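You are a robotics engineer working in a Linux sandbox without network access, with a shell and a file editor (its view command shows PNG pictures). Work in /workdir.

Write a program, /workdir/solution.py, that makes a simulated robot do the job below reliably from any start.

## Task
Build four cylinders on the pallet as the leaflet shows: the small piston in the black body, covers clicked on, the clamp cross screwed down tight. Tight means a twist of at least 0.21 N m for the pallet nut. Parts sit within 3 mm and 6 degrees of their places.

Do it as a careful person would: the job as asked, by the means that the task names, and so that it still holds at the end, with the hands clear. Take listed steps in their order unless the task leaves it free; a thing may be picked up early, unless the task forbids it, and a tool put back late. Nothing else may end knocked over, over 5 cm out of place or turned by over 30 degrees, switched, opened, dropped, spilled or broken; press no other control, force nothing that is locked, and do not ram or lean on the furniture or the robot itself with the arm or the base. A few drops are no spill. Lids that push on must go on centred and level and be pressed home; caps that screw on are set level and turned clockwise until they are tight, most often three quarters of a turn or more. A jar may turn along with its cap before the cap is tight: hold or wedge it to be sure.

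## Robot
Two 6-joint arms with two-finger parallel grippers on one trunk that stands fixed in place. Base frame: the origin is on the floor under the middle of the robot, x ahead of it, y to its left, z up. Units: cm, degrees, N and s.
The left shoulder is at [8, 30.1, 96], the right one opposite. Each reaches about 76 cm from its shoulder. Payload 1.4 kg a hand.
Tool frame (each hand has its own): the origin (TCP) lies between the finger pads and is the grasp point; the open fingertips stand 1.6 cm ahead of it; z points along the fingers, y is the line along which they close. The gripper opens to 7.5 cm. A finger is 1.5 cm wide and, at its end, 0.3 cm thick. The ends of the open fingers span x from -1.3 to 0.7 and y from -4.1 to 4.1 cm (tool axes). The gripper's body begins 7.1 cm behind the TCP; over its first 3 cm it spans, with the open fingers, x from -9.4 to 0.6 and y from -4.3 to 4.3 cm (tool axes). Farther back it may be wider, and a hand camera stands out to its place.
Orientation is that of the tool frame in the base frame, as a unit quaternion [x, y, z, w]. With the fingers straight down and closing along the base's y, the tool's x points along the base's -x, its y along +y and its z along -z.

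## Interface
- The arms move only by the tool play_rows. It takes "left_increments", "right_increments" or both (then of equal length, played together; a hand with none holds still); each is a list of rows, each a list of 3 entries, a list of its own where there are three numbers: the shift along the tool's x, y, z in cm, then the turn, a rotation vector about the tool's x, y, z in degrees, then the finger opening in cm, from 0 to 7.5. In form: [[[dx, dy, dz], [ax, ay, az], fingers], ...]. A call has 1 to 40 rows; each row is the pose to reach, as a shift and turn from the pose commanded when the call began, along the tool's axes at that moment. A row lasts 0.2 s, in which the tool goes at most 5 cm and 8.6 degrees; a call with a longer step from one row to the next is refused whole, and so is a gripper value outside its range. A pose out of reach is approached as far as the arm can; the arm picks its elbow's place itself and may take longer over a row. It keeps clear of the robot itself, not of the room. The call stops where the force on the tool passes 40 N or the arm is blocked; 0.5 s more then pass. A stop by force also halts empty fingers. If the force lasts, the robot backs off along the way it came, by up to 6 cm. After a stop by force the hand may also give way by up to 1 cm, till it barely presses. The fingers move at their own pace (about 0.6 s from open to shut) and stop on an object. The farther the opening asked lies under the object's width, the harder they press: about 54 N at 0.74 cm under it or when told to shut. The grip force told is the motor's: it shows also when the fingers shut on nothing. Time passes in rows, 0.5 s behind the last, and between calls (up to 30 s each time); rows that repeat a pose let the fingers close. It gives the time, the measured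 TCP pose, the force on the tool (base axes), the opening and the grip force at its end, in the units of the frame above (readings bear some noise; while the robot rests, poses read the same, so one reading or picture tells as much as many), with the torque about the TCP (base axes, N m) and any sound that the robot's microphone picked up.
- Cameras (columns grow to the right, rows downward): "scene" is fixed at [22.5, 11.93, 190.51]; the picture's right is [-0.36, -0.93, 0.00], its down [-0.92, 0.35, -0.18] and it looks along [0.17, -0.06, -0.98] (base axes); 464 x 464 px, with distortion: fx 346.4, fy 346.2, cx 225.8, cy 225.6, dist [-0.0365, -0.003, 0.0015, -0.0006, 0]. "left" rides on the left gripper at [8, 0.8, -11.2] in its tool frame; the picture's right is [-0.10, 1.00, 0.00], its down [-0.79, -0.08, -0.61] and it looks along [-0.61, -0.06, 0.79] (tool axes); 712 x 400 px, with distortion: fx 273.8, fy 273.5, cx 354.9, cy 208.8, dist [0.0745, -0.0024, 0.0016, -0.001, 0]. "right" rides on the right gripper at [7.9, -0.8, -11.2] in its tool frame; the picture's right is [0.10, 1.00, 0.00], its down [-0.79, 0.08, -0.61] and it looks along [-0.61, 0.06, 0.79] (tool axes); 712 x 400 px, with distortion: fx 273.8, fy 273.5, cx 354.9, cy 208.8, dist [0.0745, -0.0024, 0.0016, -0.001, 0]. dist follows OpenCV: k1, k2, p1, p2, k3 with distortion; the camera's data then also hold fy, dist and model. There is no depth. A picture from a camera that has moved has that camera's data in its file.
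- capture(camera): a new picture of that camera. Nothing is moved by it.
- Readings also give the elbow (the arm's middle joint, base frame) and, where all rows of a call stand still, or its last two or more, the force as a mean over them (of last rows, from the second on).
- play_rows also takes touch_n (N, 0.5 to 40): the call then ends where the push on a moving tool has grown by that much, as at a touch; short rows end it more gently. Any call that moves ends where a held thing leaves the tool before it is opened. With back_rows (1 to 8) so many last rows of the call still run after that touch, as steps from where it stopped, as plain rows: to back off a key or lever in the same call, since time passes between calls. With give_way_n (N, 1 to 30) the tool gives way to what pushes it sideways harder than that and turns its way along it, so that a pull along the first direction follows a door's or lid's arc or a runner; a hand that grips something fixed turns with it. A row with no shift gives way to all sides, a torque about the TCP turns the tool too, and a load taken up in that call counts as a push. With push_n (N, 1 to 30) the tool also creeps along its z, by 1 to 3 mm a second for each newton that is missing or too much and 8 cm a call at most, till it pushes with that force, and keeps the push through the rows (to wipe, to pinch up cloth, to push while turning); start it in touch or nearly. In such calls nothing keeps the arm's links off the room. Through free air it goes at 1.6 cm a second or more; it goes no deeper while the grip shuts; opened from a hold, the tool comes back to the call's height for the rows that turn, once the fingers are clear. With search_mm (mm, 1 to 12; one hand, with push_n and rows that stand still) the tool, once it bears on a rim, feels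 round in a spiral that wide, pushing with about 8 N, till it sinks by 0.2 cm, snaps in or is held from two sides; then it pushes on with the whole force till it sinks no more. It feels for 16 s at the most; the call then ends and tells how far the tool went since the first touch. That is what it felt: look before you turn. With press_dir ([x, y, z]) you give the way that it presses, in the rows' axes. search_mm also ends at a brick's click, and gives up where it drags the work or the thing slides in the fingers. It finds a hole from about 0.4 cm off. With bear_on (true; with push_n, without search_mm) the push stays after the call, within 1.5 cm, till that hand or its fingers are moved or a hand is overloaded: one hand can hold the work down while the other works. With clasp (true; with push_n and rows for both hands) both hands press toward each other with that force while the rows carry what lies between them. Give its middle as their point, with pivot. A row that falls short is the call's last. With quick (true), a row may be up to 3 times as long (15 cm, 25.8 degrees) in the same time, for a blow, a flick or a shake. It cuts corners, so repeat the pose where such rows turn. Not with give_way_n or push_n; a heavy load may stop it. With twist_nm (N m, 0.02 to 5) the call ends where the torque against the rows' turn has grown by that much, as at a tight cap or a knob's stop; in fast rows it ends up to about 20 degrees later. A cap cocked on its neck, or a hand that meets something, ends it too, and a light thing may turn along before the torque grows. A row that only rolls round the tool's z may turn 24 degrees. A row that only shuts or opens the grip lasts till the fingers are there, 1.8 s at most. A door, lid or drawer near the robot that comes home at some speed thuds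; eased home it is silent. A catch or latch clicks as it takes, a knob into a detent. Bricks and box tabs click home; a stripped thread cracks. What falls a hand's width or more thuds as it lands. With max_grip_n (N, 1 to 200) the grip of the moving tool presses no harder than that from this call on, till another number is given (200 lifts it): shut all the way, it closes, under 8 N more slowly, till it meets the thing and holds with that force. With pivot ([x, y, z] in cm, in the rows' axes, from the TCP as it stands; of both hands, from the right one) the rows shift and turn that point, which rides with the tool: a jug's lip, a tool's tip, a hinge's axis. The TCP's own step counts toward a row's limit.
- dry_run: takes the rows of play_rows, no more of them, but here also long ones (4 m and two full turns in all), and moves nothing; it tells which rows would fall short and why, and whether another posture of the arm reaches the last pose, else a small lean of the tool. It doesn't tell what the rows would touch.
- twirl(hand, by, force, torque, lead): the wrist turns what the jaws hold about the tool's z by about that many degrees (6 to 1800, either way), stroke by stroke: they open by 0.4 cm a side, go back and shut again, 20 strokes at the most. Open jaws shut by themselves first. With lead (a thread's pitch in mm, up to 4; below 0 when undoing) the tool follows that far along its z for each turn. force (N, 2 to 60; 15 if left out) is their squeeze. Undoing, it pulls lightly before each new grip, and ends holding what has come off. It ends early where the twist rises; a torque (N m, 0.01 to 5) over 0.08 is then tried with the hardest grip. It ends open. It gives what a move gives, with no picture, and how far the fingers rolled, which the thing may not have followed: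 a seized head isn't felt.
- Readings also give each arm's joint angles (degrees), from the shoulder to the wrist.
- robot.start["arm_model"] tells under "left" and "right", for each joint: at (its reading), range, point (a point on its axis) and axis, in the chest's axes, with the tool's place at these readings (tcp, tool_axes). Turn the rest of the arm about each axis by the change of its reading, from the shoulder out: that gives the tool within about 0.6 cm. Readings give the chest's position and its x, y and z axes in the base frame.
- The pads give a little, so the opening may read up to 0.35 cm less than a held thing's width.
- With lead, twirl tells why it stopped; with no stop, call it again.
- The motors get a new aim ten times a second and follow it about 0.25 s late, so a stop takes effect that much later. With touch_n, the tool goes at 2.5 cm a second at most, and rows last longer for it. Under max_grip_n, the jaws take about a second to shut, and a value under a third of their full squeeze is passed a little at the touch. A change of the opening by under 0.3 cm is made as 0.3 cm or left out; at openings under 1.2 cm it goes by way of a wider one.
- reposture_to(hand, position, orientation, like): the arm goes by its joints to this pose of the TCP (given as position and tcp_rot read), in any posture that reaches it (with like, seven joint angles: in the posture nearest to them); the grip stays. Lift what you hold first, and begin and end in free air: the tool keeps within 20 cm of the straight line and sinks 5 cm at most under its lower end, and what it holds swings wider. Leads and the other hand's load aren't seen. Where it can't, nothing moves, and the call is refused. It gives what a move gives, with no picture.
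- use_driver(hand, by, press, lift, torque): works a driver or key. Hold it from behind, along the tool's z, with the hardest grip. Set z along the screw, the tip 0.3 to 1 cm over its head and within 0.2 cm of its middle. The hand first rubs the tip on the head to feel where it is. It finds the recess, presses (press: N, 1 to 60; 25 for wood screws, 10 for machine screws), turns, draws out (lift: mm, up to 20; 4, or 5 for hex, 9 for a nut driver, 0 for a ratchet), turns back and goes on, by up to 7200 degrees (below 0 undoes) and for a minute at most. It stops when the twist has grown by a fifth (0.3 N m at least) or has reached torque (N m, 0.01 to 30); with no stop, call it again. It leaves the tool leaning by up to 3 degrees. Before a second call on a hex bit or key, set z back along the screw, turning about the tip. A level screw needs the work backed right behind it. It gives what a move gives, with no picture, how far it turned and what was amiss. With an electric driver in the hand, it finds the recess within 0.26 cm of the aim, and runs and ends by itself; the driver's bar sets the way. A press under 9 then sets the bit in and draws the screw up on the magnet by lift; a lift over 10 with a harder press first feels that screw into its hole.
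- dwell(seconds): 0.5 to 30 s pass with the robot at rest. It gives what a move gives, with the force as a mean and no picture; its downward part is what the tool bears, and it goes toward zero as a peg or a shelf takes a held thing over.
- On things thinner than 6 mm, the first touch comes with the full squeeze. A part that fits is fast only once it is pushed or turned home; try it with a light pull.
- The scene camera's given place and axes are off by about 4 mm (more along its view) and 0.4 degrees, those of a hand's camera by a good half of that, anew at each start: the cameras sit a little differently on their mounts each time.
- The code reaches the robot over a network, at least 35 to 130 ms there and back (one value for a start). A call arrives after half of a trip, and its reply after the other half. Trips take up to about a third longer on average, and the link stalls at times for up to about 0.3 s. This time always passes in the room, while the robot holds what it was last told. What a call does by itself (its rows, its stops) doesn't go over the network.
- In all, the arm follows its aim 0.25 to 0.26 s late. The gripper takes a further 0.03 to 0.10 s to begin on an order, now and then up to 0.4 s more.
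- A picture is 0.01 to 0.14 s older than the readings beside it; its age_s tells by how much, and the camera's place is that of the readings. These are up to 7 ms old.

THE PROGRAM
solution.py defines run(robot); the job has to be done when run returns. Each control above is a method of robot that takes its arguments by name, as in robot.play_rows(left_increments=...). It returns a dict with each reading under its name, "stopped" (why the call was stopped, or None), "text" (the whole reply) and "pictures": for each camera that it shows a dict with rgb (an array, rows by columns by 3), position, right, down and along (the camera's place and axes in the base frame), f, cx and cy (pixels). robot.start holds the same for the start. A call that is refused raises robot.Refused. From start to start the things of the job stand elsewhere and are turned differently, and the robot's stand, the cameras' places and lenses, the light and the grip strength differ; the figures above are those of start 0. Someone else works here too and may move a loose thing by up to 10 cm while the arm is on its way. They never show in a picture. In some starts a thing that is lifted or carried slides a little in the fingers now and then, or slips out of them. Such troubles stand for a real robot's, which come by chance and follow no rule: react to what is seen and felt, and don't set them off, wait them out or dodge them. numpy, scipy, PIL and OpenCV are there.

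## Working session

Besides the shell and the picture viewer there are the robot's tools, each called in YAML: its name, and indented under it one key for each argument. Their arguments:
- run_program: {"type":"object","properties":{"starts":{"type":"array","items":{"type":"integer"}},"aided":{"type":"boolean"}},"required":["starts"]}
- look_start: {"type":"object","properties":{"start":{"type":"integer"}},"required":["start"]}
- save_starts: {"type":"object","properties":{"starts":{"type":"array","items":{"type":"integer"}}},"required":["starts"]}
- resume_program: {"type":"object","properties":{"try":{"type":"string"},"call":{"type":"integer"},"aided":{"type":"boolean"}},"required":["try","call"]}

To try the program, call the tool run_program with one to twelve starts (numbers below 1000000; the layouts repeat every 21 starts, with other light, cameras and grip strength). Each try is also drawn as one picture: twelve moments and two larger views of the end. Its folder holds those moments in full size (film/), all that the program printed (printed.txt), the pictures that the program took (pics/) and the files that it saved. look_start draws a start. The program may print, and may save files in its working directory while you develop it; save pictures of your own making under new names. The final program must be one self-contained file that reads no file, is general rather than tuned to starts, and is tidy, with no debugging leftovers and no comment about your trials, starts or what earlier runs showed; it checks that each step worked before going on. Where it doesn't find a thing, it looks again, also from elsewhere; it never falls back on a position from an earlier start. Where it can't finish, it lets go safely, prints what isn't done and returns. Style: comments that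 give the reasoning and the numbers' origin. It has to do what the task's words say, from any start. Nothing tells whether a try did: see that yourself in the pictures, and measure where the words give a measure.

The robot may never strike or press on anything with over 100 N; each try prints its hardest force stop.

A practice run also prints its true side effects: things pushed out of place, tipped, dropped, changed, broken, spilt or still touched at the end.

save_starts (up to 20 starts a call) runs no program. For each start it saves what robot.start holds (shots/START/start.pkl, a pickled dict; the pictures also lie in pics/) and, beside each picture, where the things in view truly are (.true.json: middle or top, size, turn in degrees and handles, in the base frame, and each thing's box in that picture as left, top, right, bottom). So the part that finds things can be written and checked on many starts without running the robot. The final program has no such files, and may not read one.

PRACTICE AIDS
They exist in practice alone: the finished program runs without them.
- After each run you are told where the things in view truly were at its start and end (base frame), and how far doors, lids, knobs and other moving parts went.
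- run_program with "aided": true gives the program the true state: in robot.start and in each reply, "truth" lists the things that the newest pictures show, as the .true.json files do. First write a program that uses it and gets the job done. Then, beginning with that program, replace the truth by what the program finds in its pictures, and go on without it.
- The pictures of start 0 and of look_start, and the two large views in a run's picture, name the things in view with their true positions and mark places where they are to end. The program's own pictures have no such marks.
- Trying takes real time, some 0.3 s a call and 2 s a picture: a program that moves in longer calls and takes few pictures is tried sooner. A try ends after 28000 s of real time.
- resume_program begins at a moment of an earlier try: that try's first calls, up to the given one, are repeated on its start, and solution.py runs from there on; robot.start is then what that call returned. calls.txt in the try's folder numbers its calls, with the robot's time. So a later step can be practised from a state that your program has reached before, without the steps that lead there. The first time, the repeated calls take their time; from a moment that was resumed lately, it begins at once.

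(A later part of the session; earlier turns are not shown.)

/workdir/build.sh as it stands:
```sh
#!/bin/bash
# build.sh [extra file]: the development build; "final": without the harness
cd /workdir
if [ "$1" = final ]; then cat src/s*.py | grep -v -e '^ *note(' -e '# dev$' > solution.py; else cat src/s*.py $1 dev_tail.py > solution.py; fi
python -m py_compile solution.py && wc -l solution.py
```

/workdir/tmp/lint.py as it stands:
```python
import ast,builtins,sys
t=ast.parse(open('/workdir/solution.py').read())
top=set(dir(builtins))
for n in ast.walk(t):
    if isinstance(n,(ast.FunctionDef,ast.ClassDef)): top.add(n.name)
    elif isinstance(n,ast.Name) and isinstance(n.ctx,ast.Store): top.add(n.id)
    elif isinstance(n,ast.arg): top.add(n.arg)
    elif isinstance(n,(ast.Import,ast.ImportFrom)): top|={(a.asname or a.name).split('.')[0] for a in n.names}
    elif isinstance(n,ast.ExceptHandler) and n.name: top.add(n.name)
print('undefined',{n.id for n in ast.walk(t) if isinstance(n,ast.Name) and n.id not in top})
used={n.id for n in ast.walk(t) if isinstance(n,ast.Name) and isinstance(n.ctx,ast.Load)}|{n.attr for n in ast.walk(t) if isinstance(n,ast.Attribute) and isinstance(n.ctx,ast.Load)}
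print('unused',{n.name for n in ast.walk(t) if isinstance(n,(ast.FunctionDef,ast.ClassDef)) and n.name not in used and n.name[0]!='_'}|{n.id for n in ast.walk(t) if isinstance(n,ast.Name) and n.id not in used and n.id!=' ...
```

View /workdir/runs/041_start2174/film.png

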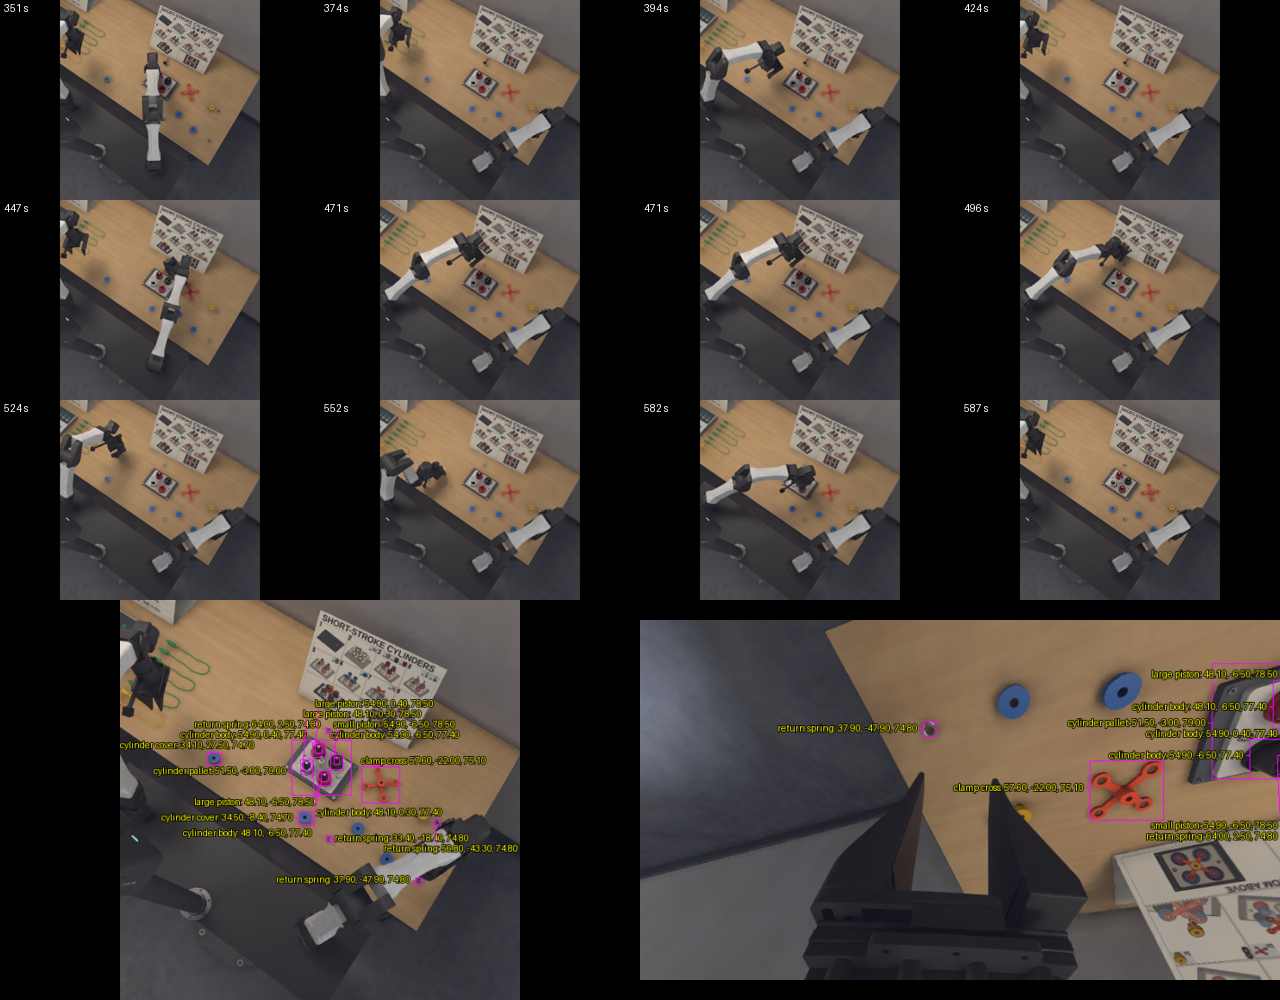

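```bash
cd /workdir && sed -n 70,121p runs/041_start2174/log.txt | cut -c1-230; cat src/s70_arm.py
```

```text
[52 412] HOP spring [64.64  0.31] right cost 10.1 tilt 50 yaw 70 Grip lean 0 to 0 [40.  4. 74.] False
[53 424]     l 17 rows [33.39 42.63 96.95] lag [-0.2   0.04  0.05] F [0.5 1.5 0.3] T [-0.04 -0.01  0.  ] w 7.46  
[54 428]     r 21 rows [63.46 -1.03 80.07] lag [0.05 0.21 0.26] F [-2.9 -1.5 -0.1] T [ 0.   -0.02 -0.04] w 3.46  
[56 428]     drift 0.04711434990167618
[56 428]     look shift [-0.05  0.05 -0.03] [0.   0.05 0.05] basepl:0.08/51 redbod:0.26/65 cover:0.00/20 blackb:0.16/54 largep:0.23/21 smallp:0.25/24 spring:0.40/28 pallet:0.11/92 largep:0.61/49
[56 428] looked for ['cover', 'spring'] new []
[56 428] gap 0.84 miss [-0.71 -0.48  4.24]
[56 428] HOP spring [64.64  0.32] right cost 10.5 tilt 50 yaw 70 Grip lean 0 to 0 [40.  4. 74.] False
[57 432]     r 4 rows [63.34 -0.99 79.6 ] lag [0.16 0.18 0.74] F [-3.9 -1.2 -0.1] T [ 0.01 -0.03 -0.03] w 3.46  
[59 432]     drift 0.09302835911512375
[59 432]     look shift [-0.01 -0.01 -0.01] [-0. -0.  0.] basepl:0.05/53 redbod:0.19/63 cover:0.00/19 blackb:0.18/56 largep:0.34/23 smallp:0.24/25 spring:0.41/30 pallet:0.07/137 largep:0.60/71
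[59 432] looked for ['cover', 'spring'] new [('spring', array([65.13,  0.18]))]
[59 432] gap 0.2 miss [-0.78 -0.49  3.79]
[59 432] HOP spring [65.13  0.18] right cost 14.5 tilt 56 yaw 75 Grip lean 0 to 0 [46. 16. 74.] False
[60 436]     r 6 rows [64.02 -1.06 80.41] lag [-0.08 -0.04 -0.18] F [-1.3 -0.7  0.1] T [ 0.01  0.   -0.06] w 3.46  
[62 436]     drift 0.7243479490280151
[62 436]     look shift [-0.12 -0.01  0.06] [0.03 0.01 0.  ] basepl:0.07/52 redbod:0.30/57 cover:0.50/8 blackb:0.26/47 largep:0.58/17 silver:0.08/7 pallet:0.21/90 largep:0.45/60 spring:0.38/24
[62 436] looked for ['cover', 'spring'] new []
[62 436] gap 1.07876 miss [-0.45 -0.17  4.74]
[62 436] HOP spring [65.13  0.18] right cost 16.2 tilt 56 yaw 75 Grip lean 0 to 0 [46. 16. 74.] False
[63 440]     r 4 rows [63.87 -1.16 80.1 ] lag [-0.04  0.02  0.14] F [1.  0.4 0.9] T [-0.02  0.03 -0.04] w 3.46  
[65 440]     drift 0.10219968110322952
[65 440]     look shift [0.01 0.03 0.01] [-0.02  0.02  0.01] basepl:0.04/54 redbod:0.30/56 blackb:0.31/46 largep:0.41/17 smallp:0.88/4 silver:0.00/5 pallet:0.44/141 largep:0.40/72 spring:0.44/24
[66 442]     r 2 rows [63.88 -1.13 80.1 ] lag [-0.04  0.02  0.15] F [1.7 0.9 0.7] T [-0.03  0.07 -0.02] w 3.46  
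[68 442]     drift 0.39614033699035645
[68 442]     look shift [-0. -0. -0.] [-0.01  0.02 -0.  ] basepl:0.07/54 redbod:0.35/54 blackb:0.36/45 largep:0.20/17 smallp:0.89/5 silver:0.00/5 pallet:0.41/140 largep:0.44/60 spring:0.82/27
[69 443]     r 2 rows [63.88 -1.14 80.1 ] lag [-0.04  0.03  0.15] F [2.3 1.1 0.1] T [-0.02  0.01 -0.02] w 3.46  
[71 443]     drift 0.027970444411039352
[71 443]     look shift [-0.61  0.46  0.02] [-0.31 -0.3  -1.83] basepl:0.06/54 redbod:0.19/57 cover:0.51/16 blackb:0.39/45 largep:0.70/17 smallp:0.45/17 silver:0.00/5 pallet:0.44/142 largep:0.83/61 spring:0.49/32
[71 443] looked for ['cover'] new []
[71 443] gap 0.71938 miss [-0.16  0.67  4.39]
[72 446]     r 4 rows [63.82 -1.17 77.05] lag [-0.42 -0.16 -0.73] F [-4.4 -1.8  0.8] T [-0.01  0.   -0.05] w 3.46  
[73 447]     r 3 rows [63.82 -1.18 76.71] lag [-0.37 -0.06 -1.77] F [-31.7  -8.9  11.5] T [-1.58  0.44  0.1 ] w 3.46  
[74 448]     r 2 rows [63.   -1.42 74.68] lag [0. 0. 0.] F [ 6.8  1.8 -2.8] T [ 0.    0.06 -0.04] w 3.46  ['stops so far: 1, the hardest at 40 N', 'stopped in row 1 (right hand): the force on the tool passed its limit at 40 N (the
[74 448] FAILURE the right hand met something
[75 448]     r 1 rows [63.43 -1.26 75.84] lag [-0.43 -0.16 -1.22] F [ 4.   1.3 -0.3] T [ 0.02  0.01 -0.02] w 4.06  ['stops so far: 1, the hardest at 40 N']
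[76 450]     r 5 rows [63.6  -1.16 80.05] lag [-0.25 -0.15 -1.26] F [ 4.8  1.1 -0.7] T [-0.02  0.06  0.02] w 4.06  ['stops so far: 1, the hardest at 40 N']
[76 450] HOP large piston [64.74  2.33] left cost 7.4 tilt 50 yaw -25 Grab lean 100 to 100 [50.84 29.3  75.35] False
[77 457]     r 22 rows [ 33.16 -42.73  96.65] lag [0.04 0.07 0.37] F [ 0.7 -0.1  0. ] T [ 0.01  0.   -0.02] w 4.06  ['stops so far: 1, the hardest at 40 N']
[78 462]     l 21 rows [66.61  1.83 80.99] lag [-0.06  0.42 -0.8 ] F [-0.3  0.6  0.8] T [-0.01  0.02  0.03] w 7.07  ['stops so far: 1, the hardest at 40 N']
[80 462]     drift 0.6321067810058594
[80 462]     look shift [ 0.02 -0.03  0.13] [ 0.02 -0.02 -0.07] basepl:1.00/10 clampc:1.00/13 largep:0.77/76 spring:0.64/19
[80 462] looked for ['cover'] new []
[80 462] gap 0.56 miss [ 0.2  -0.55  5.49]
[81 463]     l 5 rows [66.45  2.17 76.21] lag [-0.09  0.59 -0.88] F [ 1.  -1.   0.7] T [-0.04  0.06  0.  ] w 7.07  ['stops so far: 1, the hardest at 40 N']
[82 464]     l 2 rows [66.44  2.33 75.56] lag [-0.09  0.62 -0.82] F [ 2.1 -0.4  0.4] T [0.04 0.03 0.01] w 7.07  ['stops so far: 1, the hardest at 40 N']
[84 464]     drift 0.41511088609695435
[84 464]     look shift [ 0.01 -0.12 -0.03] [0.06 0.02 0.06] basepl:0.88/45 redbod:1.00/19 pallet:0.90/59 largep:0.87/76 spring:0.43/22
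[84 464] looked for ['cover', 'spring'] new []
[84 464] gap 0.43938 miss [ 0.01 -0.09 -0.08]
[85 466]     l 1 rows [66.66  2.24 75.58] lag [-0.31  0.59 -0.87] F [ 1.  -1.3  0.8] T [ 0.01 -0.04  0.  ] w 0.0  ['stops so far: 1, the hardest at 40 N']
[86 468]     l 1 rows [66.55  2.29 75.53] lag [-0.19  0.54 -0.82] F [-2.4  0.4  0.7] T [ 0.   -0.03  0.03] w 6.99  ['stops so far: 1, the hardest at 40 N']
# ---------------------------------------------------------------- moving an arm


class Trouble(Exception):
    """A step didn't work out; the text says how."""


class Dropped(Trouble):
    """The part has left the fingers."""


class Hopeless(Trouble):
    """Trying again wouldn't help."""


OUT_OF_REACH = "out of reach"
# The joints' stiffness (N m per radian): the torque that they read over the angle by which they lag.
STIFFNESS = np.array([80.0, 80.0, 80.0, 10.0, 10.0, 10.0])
# So many pictures in a row have to be steady before a single one is trusted.
STEADY_PICTURES = 14


def between(a, b, share):
    return pose(a[:3, 3] + share * (b - a)[:3, 3], a[:3, :3] @ turn(share * turn_of(inv(a) @ b)))


def rows_needed(a, b, length, angle=8.2):
    return int(max(1, np.ceil(norm((b - a)[:3, 3]) / length), np.ceil(norm(turn_of(inv(a) @ b)) / angle)))


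def line(a, b, length, angle=8.2):
    count = rows_needed(a, b, length, angle)
    return [between(a, b, (k + 1) / count) for k in range(count)]


class Arm:
    """One arm.  Poses are true ones unless they are called readings; the aim is the reading last commanded."""

    def __init__(self, robot, world, name):
        self.robot, self.world, self.name, self.side = robot, world, name, 1 if name == "left" else -1
        self.take(robot.start)
        self.aim, self.opening, self.trim, self.halted = self.reading, 7.5, np.zeros(6), False
        self.snaps, self.checks = 0, STEADY_PICTURES
        self.eye = world.add_eye(self.side, inv(self.reading) @ Picture(robot.start["pictures"][name]).read)
        self.errors = self.eye.errors

    def take(self, reply):
        def read(what):
            return np.array(reply[f"{self.name}_{what}"], float)

        self.reading = pose(read("position"), Rotation.from_quat(read("tcp_rot")).as_matrix())
        self.force, self.torque, self.width = read("contact_force"), read("wrist_torque"), float(read("gripper_width"))
        self.text = reply["text"]

    def tool(self):
        return self.errors.true(self.reading)

    def strain(self, poses):
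        """For tool poses: the wrist's distance from the shoulder, and how far the joints are from their stops."""
        offsets, front, back = self.errors.parts(joints_for(self.side, self.reading)[0], self.errors.values)
        q, stretch = joints_for(self.side, inv(front) @ poses @ inv(back))
        q = q - offsets
        return stretch, np.minimum(q - JOINT_LOW, JOINT_HIGH - q).min(-1)

    def play(self, readings, opening=None, **options):
        """Commands one reading per row.  Returns why the arm stopped early, or None."""
        self.opening = self.opening if opening is None else float(np.clip(opening, 0, 7.5))
        readings = [within_ranges(self.side, at) for at in readings]
        # A row may be 5 cm and 8.6 degrees long.
        readings = [at for a, b in zip([self.aim] + readings[:-1], readings) for at in line(a, b, 4.9, 8.5)]
        for first in range(0, len(readings), 40):
            steps = [step_of(inv(self.aim) @ at) for at in readings[first:first + 40]]
            rows = [[step[:3].tolist(), step[3:].tolist(), self.opening] for step in steps]
            try:
                reply = self.robot.play_rows(**{self.name + "_increments": rows}, **options)
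            except self.robot.Refused as refusal:
                raise Trouble(f"a move was refused: {refusal}")
            self.take(reply)
            self.aim, self.eye.opening = readings[first + len(rows) - 1], self.width
            self.snaps += bool(re.search("heard.*(snap|click)", self.text))
            # A row that falls short ends the call too.
            stopped = reply["stopped"] or (OUT_OF_REACH if OUT_OF_REACH in self.text else None)
            if stopped:
                self.aim, self.trim, self.halted = self.reading, np.zeros(6), True
            if self.eye.load and self.opening == 0 and self.width < self.eye.girth - 0.6:
                raise Dropped(f"the {self.eye.load.kind.name} left the fingers")
            if stopped:
                return stopped
        return None

    def grip(self, opening, **options):
        self.play([self.aim], opening, **options)

    def trimmed(self, reading):
        """The command for a reading.  A nearly straight arm keeps its stretch, since the least change swings the elbow,
        and friction then throws the hand up or down."""
        at = pose(reading[:3, 3] + self.trim[:3], turn(self.trim[3:]) @ reading[:3, :3])
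        wanted, stretch = joints_for(self.side, np.array([reading, at]))[1]
        return moved(at, (wanted - stretch) * (wanted > 51.3) * self.outward(at))

    def outward(self, at):
        return unit((at[:3, 3] - root_of(self.side)) * [1, 1, 0])

    def go(self, at, length=1.0, learn=1.0, opening=None, **options):
        """A straight, short move.  Friction holds each joint some 0.3 degrees off its command; what that leaves over
        (or the share of it in learn) is added to the next commands."""
        reading = self.errors.read(at)
        stopped = self.play(line(self.aim, self.trimmed(reading), length, 6.0), opening, **options)
        if not stopped:
            self.learn(reading, learn)
        return stopped

    def learn(self, reading, share):
        left_over = turn_of(reading @ inv(self.reading))
        self.trim[:3] = np.clip(self.trim[:3] + share * (reading - self.reading)[:3, 3], -1.6, 1.6)
        self.trim[3:] = np.clip(self.trim[3:] + 0.7 * share * left_over * (abs(left_over) > 0.3), -2.5, 2.5)

    def settle(self, at, level, height, tries=4, length=0.6):
        """Goes there, and again till the tool is within level of the place and within height of its height."""
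        for _ in range(tries):
            miss = (self.tool() - at)[:3, 3]
            if norm(miss[:2]) < level and abs(miss[2]) < height and norm(turn_of(inv(at) @ self.tool())) < 0.8:
                break
            if self.go(at, length):
                raise Trouble(f"the {self.name} hand met something")

    def straining(self, reading, force):
        """The command that makes the soft joints push with this force (N, base axes) while held at a reading."""
        q = joints_for(self.side, reading)[0]
        slopes = [(tool_for(self.side, q + 0.1 * e) - tool_for(self.side, q))[:3, 3] / 100 / np.radians(0.1)
                  for e in np.eye(6)]
        return tool_for(self.side, q + np.degrees(np.array(slopes) @ force / STIFFNESS))

    def pushing(self, at, force):
        return self.trimmed(self.straining(self.errors.read(at), force))

    def pressing(self, at, force):
        """The command for a firm push downward.  The robot stops where its soft wrist is bent by 9 degrees, which takes
        1.6 N m.  So the push leans till its line passes within 5 cm of the wrist."""
        reach = (at - joint_frames(self.side, joints_for(self.side, at)[0])[3])[:3, 3]
        lever = reach * [1, 1, 0]
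        return self.pushing(at, force * (unit(lever) * max(0, norm(lever) - 5) / -reach[2] - UP))

    def wiggle(self, at):
        """Presses down with 3 N and circles twice with up to 0.8 N, which frees the joints from their friction and lets
        a part find its chamfer.  A command that merely lies lower would push outward nearly as hard as down."""
        sizes = np.r_[np.linspace(0.2, 0.8, 6), [0.8] * 8, 0.5, 0.2]
        forces = [turn(UP * 360 / 7 * k)[:, 0] * size - UP * min(3, 1 + k) for k, size in enumerate(sizes)]
        return self.play([self.pushing(at, force) for force in forces])

    def rise(self, by):
        """Straight up.
        A stop leaves the robot's own command known to a centimetre only; in free air the tool shows it."""
        self.go(self.within_reach(moved(self.tool(), UP * by)), 0.9, learn=0)
        if self.halted:
            self.aim, self.halted = self.reading, False

    def within_reach(self, at, stretch=51.1):
        """The pose, drawn toward the shoulder if need be."""
        for _ in range(4):
            at = moved(at, min(0, stretch - self.strain(at)[0]) * self.outward(at))
        return at

    def travel(self, goal, room, opening=None):
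        """A long move through free air.  Where a row falls short, the rest of the way is planned anew."""
        heavy = bool(self.eye.load) and self.eye.load.kind is PALLET
        for _ in range(3):
            rows = self.route(goal, room, opening)
            stopped = self.play([self.straining(at, UP * PALLET_WEIGHT) for at in rows] if heavy else rows, opening)
            if stopped != OUT_OF_REACH:
                break
        if stopped:
            raise Trouble(f"the {self.name} hand was stopped on its way: {stopped}")
        if self.halted:
            self.aim, self.halted = self.reading, False
        self.trim = np.r_[(self.aim - self.reading)[:3, 3], turn_of(self.aim @ inv(self.reading)) * heavy]

    def route(self, goal, room, opening):
        """Straight up, across by the joints as low as the things allow, and straight down to the goal."""
        start = self.tool()
        points = hand_points(max(self.width, opening or 0))
        if self.eye.load:
            points = np.r_[points, load_points(self.eye.load.kind, self.eye.hold)]
        # A part may have been moved unseen, so nothing passes lower than the tallest of them (4.6 cm) and 1 cm more.
        lowest = max(max(min(at[2, 3], 88.0), at[2, 3] + TABLE_Z + 5.6 - carry(at, points[:, :3])[:, 2].min())
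                     for at in (start, goal))
        for height in np.arange(lowest, 104, 1.0):
            ends = [self.within_reach(moved(at, UP * max(0, height - at[2, 3]))) for at in (start, goal)]
            q0, q1 = [joints_for(self.side, self.errors.read(at))[0] for at in ends]
            across = np.array([tool_for(self.side, q0 + share * (q1 - q0)) for share in np.linspace(0, 1, 31)])
            true = [self.errors.true(at) @ inv(at) for at in (across[0], across[-1])]
            path = [between(*true, share) @ at for share, at in zip(np.linspace(0, 1, 31), across)]
            # On the move the tool strays from its command by up to a centimetre.
            if room.clearance(np.array(path), points, 1.2).min() > 1.5:
                break
        else:
            raise Trouble("there is no free way for the hand")
        # The first and the last row are short, to start and end gently.
        length = 3.6 if self.eye.load else 4.5
        pace = np.cumsum([0] + [max(norm((b - a)[:3, 3]) / length, norm(turn_of(inv(a) @ b)) / 7.8)
                                for a, b in zip(across[:-1], across[1:])])
        total = pace[-1]
        marks = np.r_[0.4, np.linspace(0.4, total - 0.4, int(total + 0.2) + 1)[1:], total] if total > 1 else [total]
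        last = self.errors.read(goal)
        up = line(self.aim, across[0], 2.0) if ends[0][2, 3] > start[2, 3] + 0.3 else []
        over = [tool_for(self.side, q0 + share * (q1 - q0)) for share in np.interp(marks, pace, np.linspace(0, 1, 31))]
        down = line(across[-1], last, 1.6) if ends[1][2, 3] > goal[2, 3] + 0.05 else []
        rows = up + over + down
        return rows + rows[-1:]

    def capture(self):
        return self.robot.capture(camera=self.name)["pictures"][self.name]

    def picture(self):
        """A picture and its reading.  After a move the wrist may tremble for a second, which throws a picture off by
        degrees though the readings hardly show it.
        So each is checked against a second one, till enough in a row have been steady."""
        data = self.capture()
        for _ in range(5 if self.checks > 0 else 0):
            before, data = data, self.capture()
            note("    drift", drift(before, data))
            if drift(before, data) < 1.0:
                break
            self.checks = STEADY_PICTURES
            self.play([self.aim] * 2)
            data = self.capture()
        self.checks -= 1
        return data, self.reading

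    def look(self, scatter=None):
        """A picture, taken into what is known.  One that doesn't fit is taken again; if the fixed things still don't
        show where they should, the arm's errors are greater than was thought."""
        for attempt in range(3):
            view = self.world.open_view(self.eye, *self.picture())
            self.world.learn(view, scatter)
            if not view.astray(fixed=attempt > 0) or attempt == 2:
                return view
            self.checks = max(self.checks, 2)
            self.play([self.aim] * 2)
            if attempt:
                self.world.unsettle(self.eye)
```

```bash
cd /workdir && ./build.sh final; python tmp/lint.py; awk 'length>120{print FILENAME": "FNR": "length}' solution.py; grep -n -i -e "note(" -e "open(" -e pickle -e "# dev" -e "start [0-9]" -e trial -e "import" solution.py; cp solution.py runs/sol042.py
```

```text
2852 solution.py
undefined set()
unused {'run'}
14:import copy
15:import itertools
16:import re
18:import cv2
19:import numpy as np
20:from scipy.linalg import block_diag
21:from scipy.spatial import ConvexHull
22:from scipy.spatial.transform import Rotation
```

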